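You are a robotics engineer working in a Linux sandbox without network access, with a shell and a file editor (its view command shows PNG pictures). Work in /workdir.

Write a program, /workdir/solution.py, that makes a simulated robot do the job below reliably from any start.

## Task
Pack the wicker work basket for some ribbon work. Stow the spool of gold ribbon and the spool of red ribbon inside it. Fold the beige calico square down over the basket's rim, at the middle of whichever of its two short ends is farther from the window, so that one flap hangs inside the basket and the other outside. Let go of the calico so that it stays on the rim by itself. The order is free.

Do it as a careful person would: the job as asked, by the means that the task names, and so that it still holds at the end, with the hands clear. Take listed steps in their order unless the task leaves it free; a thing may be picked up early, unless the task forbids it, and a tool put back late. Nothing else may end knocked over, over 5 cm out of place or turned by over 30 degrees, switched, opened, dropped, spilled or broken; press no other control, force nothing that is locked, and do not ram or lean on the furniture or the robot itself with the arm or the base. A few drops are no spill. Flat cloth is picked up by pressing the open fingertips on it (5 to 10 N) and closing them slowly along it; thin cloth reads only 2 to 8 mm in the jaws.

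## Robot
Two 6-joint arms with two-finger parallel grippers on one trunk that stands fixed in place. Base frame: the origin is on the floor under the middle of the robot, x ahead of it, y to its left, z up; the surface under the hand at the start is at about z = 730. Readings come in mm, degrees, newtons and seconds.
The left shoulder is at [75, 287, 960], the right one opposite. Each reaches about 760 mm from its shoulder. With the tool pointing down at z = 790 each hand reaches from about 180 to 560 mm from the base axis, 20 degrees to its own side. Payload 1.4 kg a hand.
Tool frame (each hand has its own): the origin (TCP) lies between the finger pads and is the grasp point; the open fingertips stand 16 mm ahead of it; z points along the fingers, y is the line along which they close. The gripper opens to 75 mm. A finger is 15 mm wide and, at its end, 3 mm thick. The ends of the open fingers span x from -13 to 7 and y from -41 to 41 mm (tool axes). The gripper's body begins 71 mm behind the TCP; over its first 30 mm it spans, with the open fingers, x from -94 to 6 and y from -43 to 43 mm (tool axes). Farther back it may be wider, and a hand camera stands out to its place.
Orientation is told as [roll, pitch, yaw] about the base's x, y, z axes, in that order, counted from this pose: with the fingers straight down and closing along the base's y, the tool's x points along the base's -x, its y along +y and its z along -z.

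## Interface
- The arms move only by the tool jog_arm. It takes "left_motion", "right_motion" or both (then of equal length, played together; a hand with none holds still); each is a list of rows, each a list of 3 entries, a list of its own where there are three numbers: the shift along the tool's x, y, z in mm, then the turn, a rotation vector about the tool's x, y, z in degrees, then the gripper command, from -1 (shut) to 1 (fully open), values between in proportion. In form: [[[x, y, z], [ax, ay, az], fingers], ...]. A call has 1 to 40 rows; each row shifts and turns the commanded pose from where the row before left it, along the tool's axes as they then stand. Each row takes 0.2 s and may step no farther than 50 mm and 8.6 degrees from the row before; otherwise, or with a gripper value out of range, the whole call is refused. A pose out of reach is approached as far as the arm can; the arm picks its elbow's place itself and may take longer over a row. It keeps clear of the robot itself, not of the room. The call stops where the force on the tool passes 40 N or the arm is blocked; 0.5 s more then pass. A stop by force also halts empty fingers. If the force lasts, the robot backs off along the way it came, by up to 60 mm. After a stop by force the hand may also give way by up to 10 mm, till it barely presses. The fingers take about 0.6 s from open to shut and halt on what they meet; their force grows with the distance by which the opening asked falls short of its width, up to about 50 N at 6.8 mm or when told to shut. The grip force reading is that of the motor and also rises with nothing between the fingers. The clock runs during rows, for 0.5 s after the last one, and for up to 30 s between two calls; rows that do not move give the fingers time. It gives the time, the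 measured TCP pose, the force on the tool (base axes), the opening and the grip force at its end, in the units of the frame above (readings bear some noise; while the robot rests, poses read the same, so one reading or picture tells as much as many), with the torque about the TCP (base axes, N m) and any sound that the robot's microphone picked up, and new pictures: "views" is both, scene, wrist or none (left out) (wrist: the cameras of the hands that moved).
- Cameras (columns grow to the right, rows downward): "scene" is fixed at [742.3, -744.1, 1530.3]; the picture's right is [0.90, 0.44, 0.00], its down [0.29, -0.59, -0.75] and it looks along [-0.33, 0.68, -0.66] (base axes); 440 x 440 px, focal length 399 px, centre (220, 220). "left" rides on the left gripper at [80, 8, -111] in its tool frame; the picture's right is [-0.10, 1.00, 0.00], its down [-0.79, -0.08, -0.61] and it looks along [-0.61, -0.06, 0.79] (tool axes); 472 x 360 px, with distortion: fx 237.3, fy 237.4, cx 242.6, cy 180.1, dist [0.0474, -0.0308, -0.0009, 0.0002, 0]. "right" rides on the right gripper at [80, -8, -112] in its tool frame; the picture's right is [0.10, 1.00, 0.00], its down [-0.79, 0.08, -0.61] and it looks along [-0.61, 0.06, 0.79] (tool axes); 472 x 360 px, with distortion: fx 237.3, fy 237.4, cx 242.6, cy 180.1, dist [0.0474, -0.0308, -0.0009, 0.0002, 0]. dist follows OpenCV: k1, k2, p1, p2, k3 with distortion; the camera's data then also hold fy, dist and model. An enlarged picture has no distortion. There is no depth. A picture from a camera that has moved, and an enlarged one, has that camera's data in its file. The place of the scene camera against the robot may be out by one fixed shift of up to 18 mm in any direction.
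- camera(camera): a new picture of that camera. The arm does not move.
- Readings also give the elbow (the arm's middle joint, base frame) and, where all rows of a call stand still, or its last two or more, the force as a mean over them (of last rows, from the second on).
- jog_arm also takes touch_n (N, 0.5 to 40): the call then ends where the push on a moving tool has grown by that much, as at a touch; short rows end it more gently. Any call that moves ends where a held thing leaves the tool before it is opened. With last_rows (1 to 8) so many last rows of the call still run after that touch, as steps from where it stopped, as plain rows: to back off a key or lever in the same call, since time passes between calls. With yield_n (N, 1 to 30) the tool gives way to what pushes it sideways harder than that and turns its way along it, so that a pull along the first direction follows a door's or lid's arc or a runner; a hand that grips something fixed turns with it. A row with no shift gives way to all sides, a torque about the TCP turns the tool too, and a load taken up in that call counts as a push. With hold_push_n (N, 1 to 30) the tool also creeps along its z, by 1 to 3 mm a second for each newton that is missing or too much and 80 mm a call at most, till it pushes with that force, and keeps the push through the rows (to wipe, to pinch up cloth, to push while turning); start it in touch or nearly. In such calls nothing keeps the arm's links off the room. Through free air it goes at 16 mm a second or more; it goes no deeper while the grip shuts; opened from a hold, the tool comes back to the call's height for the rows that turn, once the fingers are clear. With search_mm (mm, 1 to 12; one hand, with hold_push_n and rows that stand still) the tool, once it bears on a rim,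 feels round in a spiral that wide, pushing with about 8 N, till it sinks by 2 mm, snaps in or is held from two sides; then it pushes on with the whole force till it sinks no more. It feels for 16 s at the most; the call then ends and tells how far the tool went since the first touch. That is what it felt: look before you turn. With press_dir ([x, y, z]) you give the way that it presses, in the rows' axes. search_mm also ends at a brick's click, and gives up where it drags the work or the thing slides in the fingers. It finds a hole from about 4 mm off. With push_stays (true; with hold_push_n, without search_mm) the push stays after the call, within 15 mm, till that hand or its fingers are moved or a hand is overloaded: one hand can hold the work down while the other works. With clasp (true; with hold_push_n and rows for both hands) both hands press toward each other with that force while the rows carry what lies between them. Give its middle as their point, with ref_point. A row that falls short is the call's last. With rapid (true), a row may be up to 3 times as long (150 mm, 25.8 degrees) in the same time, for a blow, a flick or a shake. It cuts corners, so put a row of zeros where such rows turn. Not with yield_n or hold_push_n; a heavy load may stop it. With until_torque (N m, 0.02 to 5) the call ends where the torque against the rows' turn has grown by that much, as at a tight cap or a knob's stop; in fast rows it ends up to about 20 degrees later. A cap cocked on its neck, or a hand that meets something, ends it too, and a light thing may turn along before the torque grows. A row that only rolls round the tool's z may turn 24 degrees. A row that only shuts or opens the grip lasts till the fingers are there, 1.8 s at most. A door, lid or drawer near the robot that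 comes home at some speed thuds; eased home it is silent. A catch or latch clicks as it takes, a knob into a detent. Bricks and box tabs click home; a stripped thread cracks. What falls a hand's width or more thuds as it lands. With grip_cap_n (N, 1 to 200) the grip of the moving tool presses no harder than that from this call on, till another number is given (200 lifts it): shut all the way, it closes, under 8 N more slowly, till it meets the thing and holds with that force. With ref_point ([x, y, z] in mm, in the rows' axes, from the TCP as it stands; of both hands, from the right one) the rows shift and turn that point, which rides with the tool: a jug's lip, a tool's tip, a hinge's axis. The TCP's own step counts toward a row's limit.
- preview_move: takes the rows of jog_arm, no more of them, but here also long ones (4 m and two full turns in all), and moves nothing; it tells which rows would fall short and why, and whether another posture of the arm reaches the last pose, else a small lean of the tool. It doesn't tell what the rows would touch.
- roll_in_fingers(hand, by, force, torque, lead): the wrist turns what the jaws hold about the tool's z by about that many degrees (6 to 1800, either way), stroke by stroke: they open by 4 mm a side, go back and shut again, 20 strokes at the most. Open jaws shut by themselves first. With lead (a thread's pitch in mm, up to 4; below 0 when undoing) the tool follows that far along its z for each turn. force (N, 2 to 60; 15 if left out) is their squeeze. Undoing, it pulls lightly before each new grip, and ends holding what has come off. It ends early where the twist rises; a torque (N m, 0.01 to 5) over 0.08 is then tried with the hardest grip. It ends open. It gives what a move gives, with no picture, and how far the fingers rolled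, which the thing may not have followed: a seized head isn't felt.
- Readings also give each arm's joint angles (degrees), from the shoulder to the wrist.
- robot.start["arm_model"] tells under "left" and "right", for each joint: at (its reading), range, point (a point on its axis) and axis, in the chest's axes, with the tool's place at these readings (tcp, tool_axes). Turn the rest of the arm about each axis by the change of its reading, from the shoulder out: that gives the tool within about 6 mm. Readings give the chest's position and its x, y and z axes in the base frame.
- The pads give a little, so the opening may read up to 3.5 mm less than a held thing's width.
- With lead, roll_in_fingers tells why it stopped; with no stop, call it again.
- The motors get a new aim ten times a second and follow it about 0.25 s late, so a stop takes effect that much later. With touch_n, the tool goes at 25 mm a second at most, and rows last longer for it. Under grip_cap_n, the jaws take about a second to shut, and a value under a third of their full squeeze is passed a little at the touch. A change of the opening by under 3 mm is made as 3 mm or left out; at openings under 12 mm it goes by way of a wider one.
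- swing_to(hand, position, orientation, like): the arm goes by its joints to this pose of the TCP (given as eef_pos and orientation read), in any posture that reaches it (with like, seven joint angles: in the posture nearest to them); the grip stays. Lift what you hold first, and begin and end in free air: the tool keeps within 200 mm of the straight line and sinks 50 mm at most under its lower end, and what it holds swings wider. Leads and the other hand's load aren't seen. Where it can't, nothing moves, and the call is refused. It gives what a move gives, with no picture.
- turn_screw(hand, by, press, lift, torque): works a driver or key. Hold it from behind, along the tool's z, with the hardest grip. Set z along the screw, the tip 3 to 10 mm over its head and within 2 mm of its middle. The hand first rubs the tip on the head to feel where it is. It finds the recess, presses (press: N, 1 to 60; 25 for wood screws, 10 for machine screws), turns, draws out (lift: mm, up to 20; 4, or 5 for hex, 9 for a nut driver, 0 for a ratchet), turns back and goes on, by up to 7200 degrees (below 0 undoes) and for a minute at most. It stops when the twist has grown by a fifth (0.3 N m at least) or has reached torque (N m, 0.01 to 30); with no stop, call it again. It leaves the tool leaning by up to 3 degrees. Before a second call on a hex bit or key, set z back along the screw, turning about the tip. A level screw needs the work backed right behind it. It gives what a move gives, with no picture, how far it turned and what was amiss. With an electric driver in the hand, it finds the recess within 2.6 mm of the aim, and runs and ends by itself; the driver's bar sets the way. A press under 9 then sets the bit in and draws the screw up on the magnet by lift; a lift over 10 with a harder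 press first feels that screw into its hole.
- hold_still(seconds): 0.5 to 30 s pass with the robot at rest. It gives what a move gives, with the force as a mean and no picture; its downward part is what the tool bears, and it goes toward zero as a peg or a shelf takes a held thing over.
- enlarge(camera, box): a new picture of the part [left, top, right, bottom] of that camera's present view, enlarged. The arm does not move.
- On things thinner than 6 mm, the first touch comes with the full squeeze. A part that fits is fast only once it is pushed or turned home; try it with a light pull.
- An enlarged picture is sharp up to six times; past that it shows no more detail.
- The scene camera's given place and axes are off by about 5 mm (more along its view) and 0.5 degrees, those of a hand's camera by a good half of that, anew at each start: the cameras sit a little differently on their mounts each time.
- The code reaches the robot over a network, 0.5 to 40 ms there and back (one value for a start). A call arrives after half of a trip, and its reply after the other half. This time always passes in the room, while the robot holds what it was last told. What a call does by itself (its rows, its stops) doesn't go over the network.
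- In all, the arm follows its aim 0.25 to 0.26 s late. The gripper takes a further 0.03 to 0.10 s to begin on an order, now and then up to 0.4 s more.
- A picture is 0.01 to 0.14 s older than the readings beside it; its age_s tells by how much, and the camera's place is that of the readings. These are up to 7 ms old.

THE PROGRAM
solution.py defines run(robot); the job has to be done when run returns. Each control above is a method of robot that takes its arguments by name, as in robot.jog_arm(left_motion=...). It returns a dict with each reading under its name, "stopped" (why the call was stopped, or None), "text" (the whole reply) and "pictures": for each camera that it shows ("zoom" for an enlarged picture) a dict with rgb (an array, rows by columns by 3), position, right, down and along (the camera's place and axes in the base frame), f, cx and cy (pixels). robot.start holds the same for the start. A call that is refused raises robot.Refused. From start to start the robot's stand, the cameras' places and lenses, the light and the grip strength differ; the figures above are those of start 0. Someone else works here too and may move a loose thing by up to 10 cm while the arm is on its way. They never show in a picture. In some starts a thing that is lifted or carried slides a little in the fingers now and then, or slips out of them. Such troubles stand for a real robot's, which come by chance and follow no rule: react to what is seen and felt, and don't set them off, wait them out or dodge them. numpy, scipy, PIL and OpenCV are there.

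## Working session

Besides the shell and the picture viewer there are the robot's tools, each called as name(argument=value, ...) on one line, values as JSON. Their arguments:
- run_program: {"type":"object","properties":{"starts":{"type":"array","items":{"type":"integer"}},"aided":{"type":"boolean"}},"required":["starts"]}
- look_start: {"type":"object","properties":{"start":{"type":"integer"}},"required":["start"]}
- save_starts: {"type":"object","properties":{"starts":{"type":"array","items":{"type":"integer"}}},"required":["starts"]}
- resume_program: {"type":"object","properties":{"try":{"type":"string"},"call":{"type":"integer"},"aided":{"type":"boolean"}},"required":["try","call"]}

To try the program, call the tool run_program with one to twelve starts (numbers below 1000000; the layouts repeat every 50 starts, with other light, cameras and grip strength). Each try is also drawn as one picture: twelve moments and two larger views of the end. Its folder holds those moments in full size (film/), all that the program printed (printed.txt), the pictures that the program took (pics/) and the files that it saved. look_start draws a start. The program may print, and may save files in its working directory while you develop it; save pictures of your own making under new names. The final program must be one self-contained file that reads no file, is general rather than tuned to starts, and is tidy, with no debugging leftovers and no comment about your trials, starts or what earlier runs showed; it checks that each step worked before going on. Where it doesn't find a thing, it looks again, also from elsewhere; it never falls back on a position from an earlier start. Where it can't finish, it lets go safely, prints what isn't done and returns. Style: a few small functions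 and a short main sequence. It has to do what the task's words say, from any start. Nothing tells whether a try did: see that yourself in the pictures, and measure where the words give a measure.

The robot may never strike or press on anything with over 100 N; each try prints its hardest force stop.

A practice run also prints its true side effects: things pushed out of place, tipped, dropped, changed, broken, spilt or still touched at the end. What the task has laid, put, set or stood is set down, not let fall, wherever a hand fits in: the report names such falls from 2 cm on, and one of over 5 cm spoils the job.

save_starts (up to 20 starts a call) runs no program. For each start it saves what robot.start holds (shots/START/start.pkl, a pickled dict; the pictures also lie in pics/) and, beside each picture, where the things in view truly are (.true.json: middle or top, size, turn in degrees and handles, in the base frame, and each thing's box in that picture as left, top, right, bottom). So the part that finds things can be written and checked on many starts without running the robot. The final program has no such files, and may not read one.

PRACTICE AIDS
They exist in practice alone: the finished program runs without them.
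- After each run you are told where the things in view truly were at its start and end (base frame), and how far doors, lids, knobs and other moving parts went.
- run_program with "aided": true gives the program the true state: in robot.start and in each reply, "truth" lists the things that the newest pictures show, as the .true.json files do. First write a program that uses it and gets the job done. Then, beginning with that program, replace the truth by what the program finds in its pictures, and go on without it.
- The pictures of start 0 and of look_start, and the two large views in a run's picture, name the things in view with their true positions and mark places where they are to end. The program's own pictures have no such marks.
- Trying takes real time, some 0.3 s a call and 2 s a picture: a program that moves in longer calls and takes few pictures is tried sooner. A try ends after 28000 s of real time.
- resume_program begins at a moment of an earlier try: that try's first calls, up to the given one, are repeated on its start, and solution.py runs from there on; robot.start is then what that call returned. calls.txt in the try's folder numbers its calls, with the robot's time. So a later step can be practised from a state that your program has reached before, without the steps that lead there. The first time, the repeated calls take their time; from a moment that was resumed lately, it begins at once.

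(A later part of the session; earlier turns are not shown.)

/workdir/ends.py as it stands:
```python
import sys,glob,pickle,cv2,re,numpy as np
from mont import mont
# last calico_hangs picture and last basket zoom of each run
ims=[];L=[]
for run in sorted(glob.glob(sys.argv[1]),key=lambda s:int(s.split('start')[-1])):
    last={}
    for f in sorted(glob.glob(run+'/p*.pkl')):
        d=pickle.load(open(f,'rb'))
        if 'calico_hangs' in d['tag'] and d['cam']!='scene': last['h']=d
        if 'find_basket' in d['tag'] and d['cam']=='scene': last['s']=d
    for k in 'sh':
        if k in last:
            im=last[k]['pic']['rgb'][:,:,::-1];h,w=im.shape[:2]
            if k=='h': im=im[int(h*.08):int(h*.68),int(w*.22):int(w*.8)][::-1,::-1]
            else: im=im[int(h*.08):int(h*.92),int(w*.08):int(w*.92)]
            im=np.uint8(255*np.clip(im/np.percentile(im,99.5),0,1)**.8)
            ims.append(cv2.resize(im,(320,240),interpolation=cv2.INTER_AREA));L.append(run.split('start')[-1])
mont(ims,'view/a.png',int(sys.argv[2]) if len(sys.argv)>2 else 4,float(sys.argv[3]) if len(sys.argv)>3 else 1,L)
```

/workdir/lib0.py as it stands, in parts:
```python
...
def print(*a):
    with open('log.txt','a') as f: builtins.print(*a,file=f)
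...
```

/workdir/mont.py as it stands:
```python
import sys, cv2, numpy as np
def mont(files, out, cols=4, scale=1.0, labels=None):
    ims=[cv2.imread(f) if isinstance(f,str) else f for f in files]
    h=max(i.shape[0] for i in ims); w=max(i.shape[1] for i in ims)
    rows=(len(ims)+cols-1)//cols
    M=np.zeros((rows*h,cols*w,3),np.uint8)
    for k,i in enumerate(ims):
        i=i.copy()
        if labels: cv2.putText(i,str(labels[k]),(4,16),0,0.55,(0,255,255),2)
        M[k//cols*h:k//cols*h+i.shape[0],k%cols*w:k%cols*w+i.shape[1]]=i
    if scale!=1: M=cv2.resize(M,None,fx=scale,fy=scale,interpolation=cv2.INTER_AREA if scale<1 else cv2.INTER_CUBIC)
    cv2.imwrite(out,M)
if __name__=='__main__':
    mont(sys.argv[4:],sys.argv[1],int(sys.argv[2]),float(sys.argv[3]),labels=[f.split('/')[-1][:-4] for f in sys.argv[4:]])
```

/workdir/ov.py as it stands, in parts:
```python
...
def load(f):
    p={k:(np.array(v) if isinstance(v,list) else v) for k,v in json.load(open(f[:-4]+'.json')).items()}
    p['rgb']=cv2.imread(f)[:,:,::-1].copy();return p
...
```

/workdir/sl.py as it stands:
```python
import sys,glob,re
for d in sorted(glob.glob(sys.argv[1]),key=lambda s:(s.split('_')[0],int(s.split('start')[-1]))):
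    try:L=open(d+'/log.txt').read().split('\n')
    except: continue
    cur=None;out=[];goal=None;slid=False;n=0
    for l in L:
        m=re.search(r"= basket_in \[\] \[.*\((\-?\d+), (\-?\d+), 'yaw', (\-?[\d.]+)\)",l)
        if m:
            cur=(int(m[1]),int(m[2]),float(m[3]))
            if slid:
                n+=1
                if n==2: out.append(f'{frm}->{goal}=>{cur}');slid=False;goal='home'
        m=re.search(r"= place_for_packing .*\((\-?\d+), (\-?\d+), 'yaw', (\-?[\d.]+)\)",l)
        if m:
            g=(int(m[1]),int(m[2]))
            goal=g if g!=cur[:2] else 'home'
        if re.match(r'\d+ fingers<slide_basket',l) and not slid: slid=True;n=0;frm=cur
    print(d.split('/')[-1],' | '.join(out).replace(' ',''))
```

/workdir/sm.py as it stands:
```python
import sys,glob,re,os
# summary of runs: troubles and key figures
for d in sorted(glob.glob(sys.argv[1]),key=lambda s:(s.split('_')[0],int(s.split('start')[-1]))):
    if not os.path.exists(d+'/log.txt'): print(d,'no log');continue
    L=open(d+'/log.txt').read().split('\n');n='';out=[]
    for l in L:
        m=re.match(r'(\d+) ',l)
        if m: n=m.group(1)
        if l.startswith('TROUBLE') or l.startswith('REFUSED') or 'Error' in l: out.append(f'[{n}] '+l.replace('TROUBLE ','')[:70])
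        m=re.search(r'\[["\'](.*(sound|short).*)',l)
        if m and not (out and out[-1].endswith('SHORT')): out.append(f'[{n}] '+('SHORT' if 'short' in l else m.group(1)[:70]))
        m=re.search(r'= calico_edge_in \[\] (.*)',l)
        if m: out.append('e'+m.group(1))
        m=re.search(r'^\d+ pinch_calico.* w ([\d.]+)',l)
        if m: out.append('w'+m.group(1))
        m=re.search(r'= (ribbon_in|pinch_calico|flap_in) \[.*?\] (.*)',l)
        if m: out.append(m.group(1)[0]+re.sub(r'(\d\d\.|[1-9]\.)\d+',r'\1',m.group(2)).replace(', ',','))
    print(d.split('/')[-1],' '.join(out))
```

run_program(starts=[58,59,60,61,62,63,64,65,66,67], aided=true)

```text
start 58: the program ran to its end; ended at 237 s after 158 calls; force stops 0; side effects: none; picture: runs/034_start58/film.png
truly, at the start (base frame, mm): ribbon spool middle [556.0, -193.0, 765.0], turned 32.0 degrees; work basket middle [655.0, 60.0, 775.0], turned 0.0 degrees; ribbon spool middle [590.0, -85.0, 765.0], turned -90.0 degrees; calico square middle [360.0, 101.0, 731.0], its own corners [[254.0, 201.0, 731.0], [256.0, 7.0, 732.0], [453.0, 8.0, 733.0], [451.0, 201.0, 732.0]], 100% lying open; woven pouch middle [343.0, -447.0, 747.0]; dotted lining middle [315.0, -578.0, 733.0], its own corners [[217.0, -512.0, 733.0], [318.0, -690.0, 734.0], [403.0, -621.0, 736.0], [323.0, -489.0, 746.0]], 100% lying open; gold strap end middle [320.0, -338.0, 732.0]; gold strap middle [434.0, -352.0, 760.0]; woven pouch middle [415.0, -326.0, 748.0]; flowered ribbon end middle [501.0, -518.0, 734.0]; leather tag middle [555.0, 244.0, 731.0], turned -82.0 degrees; flowered ribbon middle [564.0, -533.0, 734.0]; leather tag middle [607.0, 240.0, 731.0], turned -91.0 degrees; gold ribbon middle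 [477.0, -208.0, 731.0]
truly, at the end (base frame, mm): ribbon spool middle [706.0, 49.0, 774.0], turned 34.0 degrees; work basket middle [655.0, 66.0, 775.0], turned -2.0 degrees; ribbon spool middle [648.0, 96.0, 774.0], turned -44.0 degrees; calico square middle [521.0, 74.0, 781.0], its own corners [[514.0, 122.0, 744.0], [492.0, 9.0, 731.0], [550.0, -9.0, 745.0], [544.0, 102.0, 740.0]], 28% lying open; dotted lining middle [315.0, -578.0, 733.0], its own corners [[217.0, -512.0, 733.0], [318.0, -690.0, 734.0], [403.0, -621.0, 736.0], [323.0, -489.0, 746.0]], 100% lying open; woven pouch middle [343.0, -447.0, 747.0]; pressing board middle [375.0, 490.0, 741.0], turned -90.0 degrees; gold strap end middle [320.0, -338.0, 732.0]; sponge middle [-110.0, 690.0, 816.0]; gold strap middle [434.0, -352.0, 760.0]; iron heat dial middle [400.0, 840.0, 817.0], turned to 0.0 degrees (shut 0.0, open 270.0); woven pouch middle [415.0, -326.0, 747.0]; flowered ribbon end middle [501.0, -518.0, 734.0]; iron middle [385.0, 840.0, 814.0], turned 0.0 degrees; heatproof iron rest middle [385.0, 840.0, 734.0], turned -90.0 degrees; spray bottle middle [-100.0, 880.0, 935.0], turned -90.0 degrees
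truly, parts that move: iron heat dial turns from 0 (shut) to 270 (open) degrees: 0 at the start, 0 to 0 on the way, 0 at the end; eyelet press lever turns from 0 (shut) to 40 (open) degrees: -0 at the start, -0 to -0 on the way, -0 at the end
done: calico on the rim
done: gold spool in the basket
done: red spool in the basket
done: basket back in its place

start 59: the program ran to its end; ended at 212 s after 149 calls; force stops 0; side effects: none; picture: runs/034_start59/film.png
truly, at the start (base frame, mm): ribbon spool middle [506.0, -93.0, 765.0], turned 32.0 degrees; work basket middle [605.0, 160.0, 775.0], turned 0.0 degrees; ribbon spool middle [540.0, 15.0, 765.0], turned -90.0 degrees; calico square middle [310.0, 201.0, 731.0], its own corners [[204.0, 301.0, 731.0], [206.0, 107.0, 732.0], [403.0, 108.0, 733.0], [401.0, 301.0, 732.0]], 100% lying open; woven pouch middle [293.0, -347.0, 747.0]; dotted lining middle [265.0, -478.0, 733.0], its own corners [[167.0, -412.0, 733.0], [268.0, -590.0, 734.0], [353.0, -521.0, 736.0], [273.0, -389.0, 746.0]], 100% lying open; flowered ribbon end middle [451.0, -418.0, 734.0]; gold strap middle [384.0, -252.0, 760.0]; gold strap end middle [270.0, -238.0, 732.0]; woven pouch middle [365.0, -226.0, 748.0]; flowered ribbon middle [514.0, -433.0, 734.0]; binder clip arm middle [534.0, -584.0, 741.0], turned to -0.0 degrees (shut 0.0, open 34.0); leather tag middle [505.0, 344.0, 731.0], turned -82.0 degrees; crochet hook middle [460.0, -66.0, 732.0], turned -90.0 degrees; gold ribbon middle [427.0, -108.0, 731.0]; sparkly teal yarn hank middle [594.0, -276.0, 734.0]
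truly, at the end (base frame, mm): ribbon spool middle [642.0, 180.0, 774.0], turned 84.0 degrees; work basket middle [614.0, 162.0, 775.0], turned 3.0 degrees; ribbon spool middle [564.0, 143.0, 773.0], turned -56.0 degrees; calico square middle [479.0, 159.0, 783.0], its own corners [[470.0, 263.0, 752.0], [455.0, 82.0, 736.0], [488.0, 122.0, 740.0], [484.0, 222.0, 752.0]], 27% lying open; dotted lining middle [265.0, -478.0, 733.0], its own corners [[167.0, -412.0, 733.0], [268.0, -590.0, 734.0], [353.0, -521.0, 736.0], [273.0, -389.0, 746.0]], 100% lying open; pressing board middle [325.0, 590.0, 741.0], turned -90.0 degrees; woven pouch middle [293.0, -347.0, 747.0]; flowered ribbon end middle [451.0, -417.0, 734.0]; gold strap end middle [270.0, -238.0, 732.0]; binder clip arm middle [534.0, -584.0, 741.0], turned to -0.0 degrees (shut 0.0, open 34.0); gold strap middle [384.0, -252.0, 760.0]; flowered ribbon middle [514.0, -433.0, 734.0]; unfinished pouch middle [507.0, -740.0, 742.0]; leather tag middle [505.0, 344.0, 731.0], turned -82.0 degrees
truly, parts that move: binder clip arm turns from 0 (shut) to 34 (open) degrees: -0 at the start, -0 to -0 on the way, -0 at the end; eyelet press lever turns from 0 (shut) to 40 (open) degrees: -0 at the start, -0 to -0 on the way, -0 at the end; eyelet press ram slides from 0 (shut) to 22 (open) mm: -0 at the start, -0 to -0 on the way, -0 at the end
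done: calico on the rim
done: gold spool in the basket
done: red spool in the basket
done: basket back in its place

start 60: the program ran to its end; ended at 245 s after 166 calls; force stops 0; side effects: none; picture: runs/034_start60/film.png
truly, at the start (base frame, mm): ribbon spool middle [606.0, -143.0, 765.0], turned 32.0 degrees; work basket middle [705.0, 110.0, 775.0], turned 0.0 degrees; ribbon spool middle [640.0, -35.0, 765.0], turned -90.0 degrees; calico square middle [410.0, 151.0, 731.0], its own corners [[304.0, 251.0, 731.0], [306.0, 57.0, 732.0], [503.0, 58.0, 733.0], [501.0, 251.0, 732.0]], 100% lying open; woven pouch middle [393.0, -397.0, 747.0]; dotted lining middle [365.0, -528.0, 733.0], its own corners [[267.0, -462.0, 733.0], [368.0, -640.0, 734.0], [453.0, -571.0, 736.0], [373.0, -439.0, 746.0]], 100% lying open; gold strap end middle [370.0, -288.0, 732.0]; gold strap middle [484.0, -302.0, 760.0]; woven pouch middle [465.0, -276.0, 748.0]; flowered ribbon end middle [551.0, -468.0, 734.0]; leather tag middle [605.0, 294.0, 731.0], turned -82.0 degrees; flowered ribbon middle [614.0, -483.0, 734.0]
truly, at the end (base frame, mm): ribbon spool middle [778.0, 54.0, 774.0], turned 21.0 degrees; work basket middle [706.0, 90.0, 775.0], turned -2.0 degrees; ribbon spool middle [641.0, 77.0, 773.0], turned -85.0 degrees; calico square middle [553.0, 127.0, 782.0], its own corners [[585.0, 210.0, 731.0], [514.0, 57.0, 731.0], [555.0, 148.0, 812.0], [603.0, 180.0, 787.0]], 25% lying open; dotted lining middle [365.0, -528.0, 733.0], its own corners [[267.0, -462.0, 733.0], [368.0, -640.0, 734.0], [453.0, -571.0, 736.0], [373.0, -439.0, 746.0]], 100% lying open; pressing board middle [425.0, 540.0, 741.0], turned -90.0 degrees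; woven pouch middle [393.0, -397.0, 747.0]; gold strap end middle [370.0, -288.0, 732.0]; gold strap middle [484.0, -302.0, 760.0]
done: calico on the rim
done: gold spool in the basket
done: red spool in the basket
done: basket back in its place

start 61: the program ran to its end; ended at 251 s after 169 calls; force stops 0; side effects: none; picture: runs/034_start61/film.png
truly, at the start (base frame, mm): ribbon spool middle [556.0, -93.0, 765.0], turned 32.0 degrees; work basket middle [655.0, 160.0, 775.0], turned 0.0 degrees; ribbon spool middle [590.0, 15.0, 765.0], turned -90.0 degrees; calico square middle [360.0, 201.0, 731.0], its own corners [[254.0, 301.0, 731.0], [256.0, 107.0, 732.0], [453.0, 108.0, 733.0], [451.0, 301.0, 732.0]], 100% lying open; dotted lining middle [315.0, -478.0, 733.0], its own corners [[217.0, -412.0, 733.0], [318.0, -590.0, 734.0], [403.0, -521.0, 736.0], [323.0, -389.0, 746.0]], 100% lying open; woven pouch middle [343.0, -347.0, 747.0]; gold strap end middle [320.0, -238.0, 732.0]; gold strap middle [434.0, -252.0, 760.0]; flowered ribbon end middle [501.0, -418.0, 734.0]; woven pouch middle [415.0, -226.0, 748.0]; flowered ribbon middle [564.0, -433.0, 734.0]; leather tag middle [555.0, 344.0, 731.0], turned -82.0 degrees; crochet hook middle [510.0, -66.0, 732.0], turned -90.0 degrees; gold ribbon middle [477.0, -108.0, 731.0]
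truly, at the end (base frame, mm): ribbon spool middle [708.0, 122.0, 774.0], turned 57.0 degrees; work basket middle [653.0, 145.0, 775.0], turned -5.0 degrees; ribbon spool middle [641.0, 180.0, 774.0], turned -49.0 degrees; calico square middle [512.0, 169.0, 783.0], its own corners [[514.0, 212.0, 734.0], [479.0, 107.0, 732.0], [519.0, 136.0, 769.0], [546.0, 236.0, 763.0]], 22% lying open; dotted lining middle [315.0, -478.0, 733.0], its own corners [[217.0, -412.0, 733.0], [318.0, -590.0, 734.0], [403.0, -521.0, 736.0], [323.0, -389.0, 746.0]], 100% lying open; pressing board middle [375.0, 590.0, 741.0], turned -90.0 degrees; woven pouch middle [343.0, -347.0, 747.0]; sponge middle [-110.0, 790.0, 816.0]; flowered ribbon end middle [501.0, -418.0, 734.0]; gold strap end middle [320.0, -238.0, 732.0]
truly, parts that move: eyelet press ram slides from 0 (shut) to 22 (open) mm: -0 at the start, -0 to -0 on the way, -0 at the end
done: calico on the rim
done: gold spool in the basket
done: red spool in the basket
done: basket back in its place

start 62: the program ran to its end; ended at 275 s after 189 calls; force stops 0; side effects: none; picture: runs/034_start62/film.png
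truly, at the start (base frame, mm): ribbon spool middle [606.0, -193.0, 765.0], turned 32.0 degrees; work basket middle [705.0, 60.0, 775.0], turned 0.0 degrees; ribbon spool middle [640.0, -85.0, 765.0], turned -90.0 degrees; calico square middle [410.0, 101.0, 731.0], its own corners [[304.0, 201.0, 731.0], [306.0, 7.0, 732.0], [503.0, 8.0, 733.0], [501.0, 201.0, 732.0]], 100% lying open; woven pouch middle [393.0, -447.0, 747.0]; dotted lining middle [365.0, -578.0, 733.0], its own corners [[267.0, -512.0, 733.0], [368.0, -690.0, 734.0], [453.0, -621.0, 736.0], [373.0, -489.0, 746.0]], 100% lying open; gold strap end middle [370.0, -338.0, 732.0]; gold strap middle [484.0, -352.0, 760.0]; woven pouch middle [465.0, -326.0, 748.0]; flowered ribbon end middle [551.0, -517.0, 734.0]
truly, at the end (base frame, mm): ribbon spool middle [768.0, 34.0, 774.0], turned 74.0 degrees; work basket middle [707.0, 73.0, 775.0], turned 0.0 degrees; ribbon spool middle [647.0, 105.0, 773.0], turned -30.0 degrees; calico square middle [572.0, 60.0, 780.0], its own corners [[564.0, 110.0, 731.0], [548.0, -19.0, 731.0], [629.0, -5.0, 753.0], [585.0, 77.0, 747.0]], 29% lying open; dotted lining middle [365.0, -578.0, 733.0], its own corners [[267.0, -512.0, 733.0], [368.0, -690.0, 734.0], [453.0, -621.0, 736.0], [373.0, -489.0, 746.0]], 100% lying open; woven pouch middle [393.0, -447.0, 747.0]; pressing board middle [425.0, 490.0, 741.0], turned -90.0 degrees; gold strap end middle [371.0, -338.0, 732.0]; gold strap middle [484.0, -352.0, 760.0]; woven pouch middle [465.0, -326.0, 747.0]
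truly, parts that move: eyelet press ram slides from 0 (shut) to 22 (open) mm: -0 at the start, -0 to -0 on the way, -0 at the end; iron heat dial turns from 0 (shut) to 270 (open) degrees: 0 at the start, 0 to 0 on the way, 0 at the end; spray bottle trigger turns from 0 (shut) to 20 (open) degrees: -0 at the start, -0 to -0 on the way, -0 at the end
done: calico on the rim
done: gold spool in the basket
done: red spool in the basket
done: basket back in its place

start 63: the program ran to its end; ended at 219 s after 153 calls; force stops 0; side effects: none; picture: runs/034_start63/film.png
truly, at the start (base frame, mm): ribbon spool middle [556.0, -143.0, 765.0], turned 32.0 degrees; work basket middle [655.0, 110.0, 775.0], turned 0.0 degrees; ribbon spool middle [590.0, -35.0, 765.0], turned -90.0 degrees; calico square middle [360.0, 151.0, 731.0], its own corners [[254.0, 251.0, 731.0], [256.0, 57.0, 732.0], [453.0, 58.0, 733.0], [451.0, 251.0, 732.0]], 100% lying open; woven pouch middle [343.0, -397.0, 747.0]; dotted lining middle [315.0, -528.0, 733.0], its own corners [[217.0, -462.0, 733.0], [318.0, -640.0, 734.0], [403.0, -571.0, 736.0], [323.0, -439.0, 746.0]], 100% lying open; gold strap end middle [320.0, -288.0, 732.0]; gold strap middle [434.0, -302.0, 760.0]; woven pouch middle [415.0, -276.0, 748.0]; flowered ribbon end middle [501.0, -468.0, 734.0]; flowered ribbon middle [564.0, -483.0, 734.0]; leather tag middle [555.0, 294.0, 731.0], turned -82.0 degrees; leather tag middle [607.0, 290.0, 731.0], turned -91.0 degrees; gold ribbon middle [477.0, -158.0, 731.0]
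truly, at the end (base frame, mm): ribbon spool middle [671.0, 72.0, 773.0], turned 67.0 degrees; work basket middle [644.0, 106.0, 775.0], turned 2.0 degrees; ribbon spool middle [597.0, 138.0, 773.0], turned -60.0 degrees; calico square middle [500.0, 84.0, 782.0], its own corners [[483.0, 129.0, 731.0], [447.0, 37.0, 732.0], [515.0, 35.0, 771.0], [516.0, 112.0, 742.0]], 25% lying open; dotted lining middle [315.0, -528.0, 733.0], its own corners [[217.0, -462.0, 733.0], [318.0, -640.0, 734.0], [403.0, -571.0, 736.0], [323.0, -439.0, 746.0]], 100% lying open; pressing board middle [375.0, 540.0, 741.0], turned -90.0 degrees; woven pouch middle [343.0, -397.0, 747.0]; gold strap end middle [320.0, -288.0, 732.0]; sponge middle [-110.0, 740.0, 816.0]; flowered ribbon end middle [501.0, -468.0, 734.0]; gold strap middle [434.0, -302.0, 760.0]; woven pouch middle [415.0, -276.0, 747.0]; iron heat dial middle [400.0, 890.0, 817.0], turned to 0.0 degrees (shut 0.0, open 270.0)
truly, parts that move: iron heat dial turns from 0 (shut) to 270 (open) degrees: 0 at the start, 0 to 0 on the way, 0 at the end; eyelet press lever turns from 0 (shut) to 40 (open) degrees: -0 at the start, -0 to -0 on the way, -0 at the end
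done: calico on the rim
done: gold spool in the basket
done: red spool in the basket
done: basket back in its place

start 64: the program ran to its end; ended at 225 s after 154 calls; force stops 0; side effects: none; picture: runs/034_start64/film.png
truly, at the start (base frame, mm): ribbon spool middle [556.0, -193.0, 765.0], turned 32.0 degrees; work basket middle [655.0, 60.0, 775.0], turned 0.0 degrees; ribbon spool middle [590.0, -85.0, 765.0], turned -90.0 degrees; calico square middle [360.0, 101.0, 731.0], its own corners [[254.0, 201.0, 731.0], [256.0, 7.0, 732.0], [453.0, 8.0, 733.0], [451.0, 201.0, 732.0]], 100% lying open; woven pouch middle [343.0, -447.0, 747.0]; dotted lining middle [315.0, -578.0, 733.0], its own corners [[217.0, -512.0, 733.0], [318.0, -690.0, 734.0], [403.0, -621.0, 736.0], [323.0, -489.0, 746.0]], 100% lying open; gold strap end middle [320.0, -338.0, 732.0]; gold strap middle [434.0, -352.0, 760.0]; woven pouch middle [415.0, -326.0, 748.0]; flowered ribbon end middle [501.0, -518.0, 734.0]; leather tag middle [555.0, 244.0, 731.0], turned -82.0 degrees; flowered ribbon middle [564.0, -533.0, 734.0]
truly, at the end (base frame, mm): ribbon spool middle [733.0, 9.0, 774.0], turned 40.0 degrees; work basket middle [655.0, 47.0, 775.0], turned -2.0 degrees; ribbon spool middle [665.0, 85.0, 774.0], turned -38.0 degrees; calico square middle [509.0, 61.0, 783.0], its own corners [[518.0, 109.0, 730.0], [464.0, 8.0, 731.0], [520.0, 41.0, 779.0], [552.0, 130.0, 745.0]], 26% lying open; dotted lining middle [315.0, -578.0, 733.0], its own corners [[217.0, -512.0, 733.0], [318.0, -690.0, 734.0], [403.0, -621.0, 736.0], [323.0, -489.0, 746.0]], 100% lying open; pressing board middle [375.0, 490.0, 741.0], turned -90.0 degrees; woven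 pouch middle [343.0, -447.0, 747.0]; gold strap end middle [320.0, -338.0, 732.0]; sponge middle [-110.0, 690.0, 816.0]; gold strap middle [434.0, -352.0, 760.0]; iron heat dial middle [400.0, 840.0, 817.0], turned to 0.0 degrees (shut 0.0, open 270.0); woven pouch middle [415.0, -326.0, 747.0]; iron middle [385.0, 840.0, 814.0], turned 0.0 degrees; heatproof iron rest middle [385.0, 840.0, 734.0], turned -90.0 degrees
truly, parts that move: iron heat dial turns from 0 (shut) to 270 (open) degrees: 0 at the start, 0 to 0 on the way, 0 at the end; eyelet press lever turns from 0 (shut) to 40 (open) degrees: -0 at the start, -0 to -0 on the way, -0 at the end
done: calico on the rim
done: gold spool in the basket
done: red spool in the basket
done: basket back in its place

start 65: the program ran to its end; ended at 219 s after 162 calls; force stops 0; side effects: none; picture: runs/034_start65/film.png
truly, at the start (base frame, mm): ribbon spool middle [506.0, -93.0, 765.0], turned 32.0 degrees; work basket middle [605.0, 160.0, 775.0], turned 0.0 degrees; ribbon spool middle [540.0, 15.0, 765.0], turned -90.0 degrees; calico square middle [310.0, 201.0, 731.0], its own corners [[204.0, 301.0, 731.0], [206.0, 107.0, 732.0], [403.0, 108.0, 733.0], [401.0, 301.0, 732.0]], 100% lying open; woven pouch middle [293.0, -347.0, 747.0]; dotted lining middle [265.0, -478.0, 733.0], its own corners [[167.0, -412.0, 733.0], [268.0, -590.0, 734.0], [353.0, -521.0, 736.0], [273.0, -389.0, 746.0]], 100% lying open; flowered ribbon end middle [451.0, -418.0, 734.0]; gold strap middle [384.0, -252.0, 760.0]; gold strap end middle [270.0, -238.0, 732.0]; woven pouch middle [365.0, -226.0, 748.0]; flowered ribbon middle [514.0, -433.0, 734.0]; leather tag middle [505.0, 344.0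, 731.0], turned -82.0 degrees; crochet hook middle [460.0, -66.0, 732.0], turned -90.0 degrees; leather tag middle [557.0, 340.0, 731.0], turned -91.0 degrees; gold ribbon middle [427.0, -108.0, 731.0]; sparkly teal yarn hank middle [594.0, -276.0, 734.0]
truly, at the end (base frame, mm): ribbon spool middle [683.0, 126.0, 774.0], turned 65.0 degrees; work basket middle [608.0, 159.0, 775.0], turned -3.0 degrees; ribbon spool middle [540.0, 149.0, 773.0], turned -64.0 degrees; calico square middle [474.0, 138.0, 781.0], its own corners [[456.0, 183.0, 732.0], [463.0, 60.0, 738.0], [534.0, 85.0, 743.0], [482.0, 218.0, 741.0]], 26% lying open; dotted lining middle [265.0, -478.0, 733.0], its own corners [[167.0, -412.0, 733.0], [268.0, -590.0, 734.0], [353.0, -521.0, 736.0], [273.0, -389.0, 746.0]], 100% lying open; pressing board middle [325.0, 590.0, 741.0], turned -90.0 degrees; woven pouch middle [293.0, -347.0, 747.0]; flowered ribbon end middle [451.0, -417.0, 734.0]; gold strap end middle [270.0, -238.0, 732.0]; binder clip arm middle [534.0, -584.0, 741.0], turned to -0.0 degrees (shut 0.0, open 34.0); gold strap middle [384.0, -252.0, 760.0]; flowered ribbon middle [514.0, -433.0, 734.0]; unfinished pouch middle [507.0, -740.0, 742.0]
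truly, parts that move: binder clip arm turns from 0 (shut) to 34 (open) degrees: -0 at the start, -0 to -0 on the way, -0 at the end; eyelet press lever turns from 0 (shut) to 40 (open) degrees: -0 at the start, -0 to -0 on the way, -0 at the end
done: calico on the rim
done: gold spool in the basket
done: red spool in the basket
done: basket back in its place

start 66: the program ran to its end; ended at 230 s after 146 calls; force stops 0; side effects: none; picture: runs/034_start66/film.png
truly, at the start (base frame, mm): ribbon spool middle [606.0, -143.0, 765.0], turned 32.0 degrees; work basket middle [705.0, 110.0, 775.0], turned 0.0 degrees; ribbon spool middle [640.0, -35.0, 765.0], turned -90.0 degrees; calico square middle [410.0, 151.0, 731.0], its own corners [[304.0, 251.0, 731.0], [306.0, 57.0, 732.0], [503.0, 58.0, 733.0], [501.0, 251.0, 732.0]], 100% lying open; woven pouch middle [393.0, -397.0, 747.0]; dotted lining middle [365.0, -528.0, 733.0], its own corners [[267.0, -462.0, 733.0], [368.0, -640.0, 734.0], [453.0, -571.0, 736.0], [373.0, -439.0, 746.0]], 100% lying open; gold strap end middle [370.0, -288.0, 732.0]; gold strap middle [484.0, -302.0, 760.0]; woven pouch middle [465.0, -276.0, 748.0]; flowered ribbon end middle [551.0, -468.0, 734.0]; leather tag middle [605.0, 294.0, 731.0], turned -82.0 degrees
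truly, at the end (base frame, mm): ribbon spool middle [769.0, 82.0, 773.0], turned 37.0 degrees; work basket middle [696.0, 114.0, 775.0], turned 0.0 degrees; ribbon spool middle [643.0, 91.0, 773.0], turned -65.0 degrees; calico square middle [555.0, 113.0, 783.0], its own corners [[546.0, 174.0, 731.0], [524.0, 38.0, 731.0], [560.0, 73.0, 797.0], [584.0, 189.0, 738.0]], 24% lying open; dotted lining middle [365.0, -528.0, 733.0], its own corners [[267.0, -462.0, 733.0], [368.0, -640.0, 734.0], [453.0, -571.0, 736.0], [373.0, -439.0, 746.0]], 100% lying open; pressing board middle [425.0, 540.0, 741.0], turned -90.0 degrees; woven pouch middle [393.0, -397.0, 747.0]; gold strap end middle [370.0, -288.0, 732.0]; gold strap middle [484.0, -302.0, 760.0]
done: calico on the rim
done: gold spool in the basket
done: red spool in the basket
done: basket back in its place

start 67: the program ran to its end; ended at 214 s after 156 calls; force stops 0; side effects: none; picture: runs/034_start67/film.png
truly, at the start (base frame, mm): ribbon spool middle [556.0, -93.0, 765.0], turned 32.0 degrees; work basket middle [655.0, 160.0, 775.0], turned 0.0 degrees; ribbon spool middle [590.0, 15.0, 765.0], turned -90.0 degrees; calico square middle [360.0, 201.0, 731.0], its own corners [[254.0, 301.0, 731.0], [256.0, 107.0, 732.0], [453.0, 108.0, 733.0], [451.0, 301.0, 732.0]], 100% lying open; dotted lining middle [315.0, -478.0, 733.0], its own corners [[217.0, -412.0, 733.0], [318.0, -590.0, 734.0], [403.0, -521.0, 736.0], [323.0, -389.0, 746.0]], 100% lying open; woven pouch middle [343.0, -347.0, 747.0]; gold strap end middle [320.0, -238.0, 732.0]; gold strap middle [434.0, -252.0, 760.0]; flowered ribbon end middle [501.0, -417.0, 734.0]; woven pouch middle [415.0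, -226.0, 748.0]; flowered ribbon middle [564.0, -433.0, 734.0]; leather tag middle [555.0, 344.0, 731.0], turned -82.0 degrees; crochet hook middle [510.0, -66.0, 732.0], turned -90.0 degrees; gold ribbon middle [477.0, -108.0, 731.0]
truly, at the end (base frame, mm): ribbon spool middle [716.0, 187.0, 775.0], turned 63.0 degrees; work basket middle [655.0, 158.0, 775.0], turned 6.0 degrees; ribbon spool middle [608.0, 133.0, 773.0], turned -80.0 degrees; calico square middle [520.0, 119.0, 782.0], its own corners [[512.0, 187.0, 730.0], [531.0, 72.0, 731.0], [591.0, 72.0, 767.0], [525.0, 213.0, 746.0]], 27% lying open; dotted lining middle [315.0, -478.0, 733.0], its own corners [[217.0, -412.0, 733.0], [318.0, -590.0, 734.0], [403.0, -521.0, 736.0], [323.0, -389.0, 746.0]], 100% lying open; pressing board middle [375.0, 590.0, 741.0], turned -90.0 degrees; woven pouch middle [343.0, -347.0, 747.0]; sponge middle [-110.0, 790.0, 816.0]; flowered ribbon end middle [501.0, -417.0, 734.0]; gold strap end middle [321.0, -238.0, 732.0]
truly, parts that move: eyelet press lever turns from 0 (shut) to 40 (open) degrees: -0 at the start, -0 to -0 on the way, -0 at the end; eyelet press ram slides from 0 (shut) to 22 (open) mm: -0 at the start, -0 to -0 on the way, -0 at the end
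done: calico on the rim
done: gold spool in the basket
done: red spool in the basket
done: basket back in its place
```

```bash
cd /workdir && python3 sm.py 'runs/034_*'; python3 bal2.py 'runs/034_*' | cut -c1-70; python3 sl.py 'runs/034_*'; python3 ends.py 'runs/034_*' 4 1.05
```

```text
034_start58 e52 e44 w1.7 e54 p164 f92. r[0.806,-2.] r[0.902,0.0] f84.
034_start59 e51 e45 w5.9 e50 p160 f94. r[0.771,-6.] r[0.899,-2.] f76.
034_start60 e47 w1.6 e23 p133 f126. r[0.853,-2.] [108] the spool has moved r[0.905,-2.] f108.
034_start61 e39 e44 w1.4 e47 p157 f128. r[0.764,-2.] r[0.901,-2.] f122.
034_start62 e53 e46 w1.4 e60 p170 f88. r[0.817,0.0] r[0.91,-2.] [116] stopped in row 7 (right hand): the held thing left the tool; the comma r[0.917,-2.] f110.
034_start63 e36 e44 w1.4 e68 p178 f140. r[0.819,-2.] r[0.918,0.0] f156.
034_start64 e43 w1.4 e45 p155 f124. r[0.771,-4.] r[0.907,-2.] f134.
034_start65 e53 e46 w1.6 e50 p160 f120. r[0.765,-6.] r[0.902,0.0] f142.
034_start66 e38 e45 w1.6 e61 p171 f144. r[0.875,-4.] r[0.916,0.0] f102.
034_start67 e56 e45 w1.7 e63 p173 f114. r[0.803,-4.] r[0.934,-4.] f116.
034_start58 655 60 tail 164 r 70 f 92 bal 11 side 4 [(-5, 83, 15), (47
034_start59 605 160 tail 160 r 70 f 94 bal 12 side 7 [(2, 92, -3), (51
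034_start60 705 110 tail 133 r 45 f 126 bal -5 side 17 [(-4, 61, 17), 
034_start61 655 160 tail 157 r 69 f 128 bal 1 side 3 [(-10, 90, 4), (3
034_start62 700 57 tail 170 r 70 f 88 bal 12 side 4 [(10, 102, 31), (5
034_start63 655 110 tail 178 r 70 f 140 bal -3 side 5 [(-15, 84, 8), (
034_start64 655 60 tail 155 r 67 f 124 bal 1 side 12 [(-8, 79, 14), (4
034_start65 605 160 tail 160 r 70 f 120 bal 14 side -16 [(-4, 93, -3),
034_start66 705 110 tail 171 r 70 f 144 bal 3 side 1 [(-6, 89, 20), (4
034_start67 655 160 tail 173 r 70 f 114 bal 11 side -9 [(0, 84, 6), (5
034_start58 (651,68,-0.4)->(453,100)=>(454,90,-1.7)|(454,90,-1.9)->home=>(651,74,-3.0)
034_start59 (610,161,-0.2)->(450,176)=>(458,181,1.7)|(458,182,1.4)->home=>(620,164,3.2)
034_start60 (709,115,-1.1)->(467,117)=>(473,112,-3.4)|(471,115,-1.9)->home=>(708,95,-3.9)
034_start61 (661,162,-0.6)->(441,164)=>(460,150,-4.0)|(460,150,-4.0)->(441,164)=>(442,162,-5.5)|(443,166,-2.9)->home=>(659,147,-6.3)
034_start62 (702,57,0.5)->(466,88)=>(486,88,1.9)|(486,88,1.8)->(466,118)=>(471,119,1.0)|(472,120,1.1)->home=>(709,74,1.1)
034_start63 (654,108,1.2)->(456,136)=>(462,154,-0.3)|(461,150,-1.3)->home=>(644,105,3.1)
034_start64 (658,68,-1.5)->(439,101)=>(445,104,-2.1)|(444,109,-3.8)->home=>(658,55,-3.3)
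034_start65 (601,147,-1.3)->(442,181)=>(446,177,-3.5)|(440,178,-3.5)->home=>(605,147,-3.9)
034_start66 (711,111,-0.7)->(473,115)=>(473,118,0.7)|(473,117,0.3)->home=>(702,116,-0.5)
034_start67 (652,154,0.8)->(511,183)=>(514,205,1.8)|(514,205,1.8)->home=>(652,152,6.7)
```

View /workdir/view/a.png

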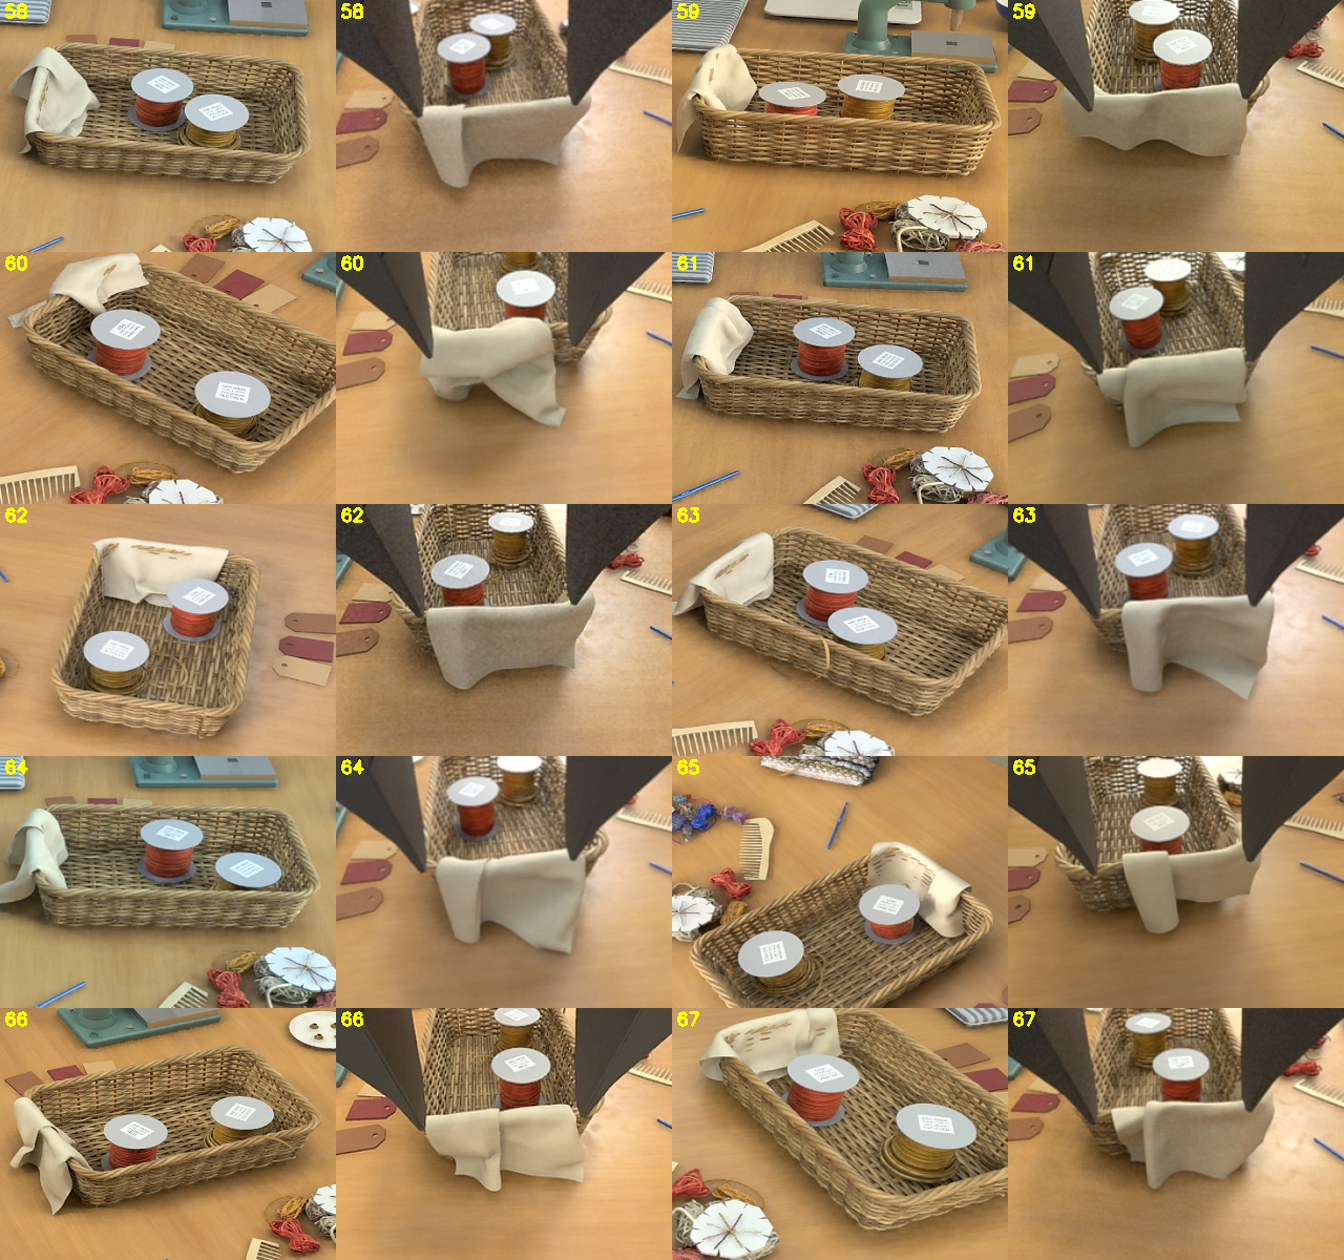

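```bash
cd /workdir && cat > side.py <<'EOF'
import sys,glob,pickle,re,numpy as np
for d in sorted(sum([glob.glob(a) for a in sys.argv[1:]],[])):
    out=[];last=None
    for f in sorted(glob.glob(d+'/p*.pkl')):
        p=pickle.load(open(f,'rb'))
        if p['cam']!='scene' or 'find_basket' not in p['tag']: continue
        t={o['name']:o for o in p.get('truth') or []}
        if 'calico square' in t and 'work basket' in t:
            b=t['work basket'];c=np.array(t['calico square']['centre'])-b['centre'];y=np.radians(b['yaw'])
            if c[2]<-20: continue
            v=(int(b['centre'][0]),int(b['centre'][1]),int(b['yaw']),round(c[0]*np.cos(y)+c[1]*np.sin(y)+143),round(-c[0]*np.sin(y)+c[1]*np.cos(y)))
            if last is None or abs(v[0]-last[0])+abs(v[1]-last[1])>14: out.append(f'({v[0]},{v[1]},{v[2]}) bal {v[3]} side {v[4]}')
            last=v
    print(d[5:],' | '.join(out))
EOF
python3 side.py 'runs/029*' 'runs/03[234]_*'
```

```text
029_start29 (655,160,0) bal 21 side 5 | (437,164,1) bal 12 side 6 | (657,165,3) bal 9 side 5
029_start37 (605,160,0) bal 4 side 10 | (451,208,3) bal 0 side 0 | (602,164,9) bal 1 side 1
029_start38 (705,110,0) bal 6 side 15 | (475,111,-3) bal 3 side 11 | (704,101,-5) bal 7 side 11
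029_start39 (655,160,0) bal 1 side 17 | (463,184,2) bal -2 side 14 | (662,143,5) bal -1 side 16
029_start40 (655,60,0) bal 18 side 11 | (440,76,2) bal 14 side 15 | (658,61,0) bal 15 side 9
029_start41 (605,160,0) bal 4 side 23 | (486,206,4) bal 1 side 14 | (600,177,7) bal -1 side 3
029_start42 (703,110,0) bal 9 side 15 | (473,126,5) bal 6 side 22 | (694,125,3) bal 5 side 2
029_start43 (655,160,0) bal 1 side 23 | (635,199,-4) bal 1 side 16 | (653,161,-4) bal 0 side 16
032_start50 (705,60,0) bal 21 side 2 | (461,81,3) bal 13 side 19 | (701,62,1) bal 20 side 18
032_start51 (655,110,0) bal 8 side 22 | (444,157,1) bal -1 side 15 | (654,101,2) bal 1 side 11
032_start52 (653,59,0) bal 4 side -1 | (445,83,-5) bal 2 side 0 | (637,60,-4) bal 2 side 0
032_start53 (605,160,0) bal -1 side 28 | (463,195,-2) bal -5 side 29 | (601,149,-2) bal -7 side 26
032_start54 (705,110,0) bal 14 side 11 | (478,120,0) bal 8 side 14 | (704,120,-1) bal 12 side 5
032_start55 (655,160,0) bal 2 side 21 | (440,178,2) bal 2 side 21 | (658,151,3) bal 2 side 19
033_start50 (704,60,0) bal 6 side -5 | (456,80,0) bal -1 side 10 | (696,88,3) bal 1 side -3 | (697,59,0) bal 1 side -24
033_start54 (705,110,0) bal 8 side -5 | (474,121,-1) bal 5 side -1 | (709,102,0) bal 4 side 2
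033_start56 (703,59,0) bal -1 side 9 | (483,78,-4) bal 0 side 9 | (701,55,-5) bal 0 side 8
033_start57 (655,110,0) bal 5 side 11 | (453,141,-1) bal 4 side 4 | (657,98,-1) bal 2 side 4
034_start58 (655,60,0) bal 11 side 4 | (458,82,-3) bal 7 side 6 | (655,66,-2) bal 9 side 3
034_start59 (605,160,0) bal 12 side 7 | (455,180,2) bal 8 side 6 | (614,162,3) bal 8 side 4
034_start60 (705,110,0) bal -5 side 17 | (478,104,-2) bal -3 side 24 | (706,90,-2) bal -11 side 32
034_start61 (655,160,0) bal 1 side 3 | (456,147,-4) bal -2 side 11 | (440,158,-5) bal 0 side 7 | (653,145,-5) bal 0 side 12
034_start62 (700,57,-1) bal 12 side 2 | (488,89,1) bal 5 side 8 | (474,121,0) bal 5 side 5 | (707,73,0) bal 8 side -13
034_start63 (655,110,0) bal -3 side 5 | (460,153,1) bal 0 side -6 | (644,106,2) bal -2 side -17
034_start64 (655,60,0) bal 1 side 12 | (445,96,-1) bal 1 side 12 | (655,47,-2) bal -3 side 9
034_start65 (605,160,0) bal 14 side -16 | (449,187,-3) bal 9 side -15 | (608,159,-3) bal 10 side -28
034_start66 (705,110,0) bal 3 side 1 | (467,117,0) bal 3 side 4 | (696,114,0) bal 2 side -1
034_start67 (655,160,0) bal 11 side -9 | (520,207,2) bal 4 side -19 | (655,158,6) bal 5 side -25
```

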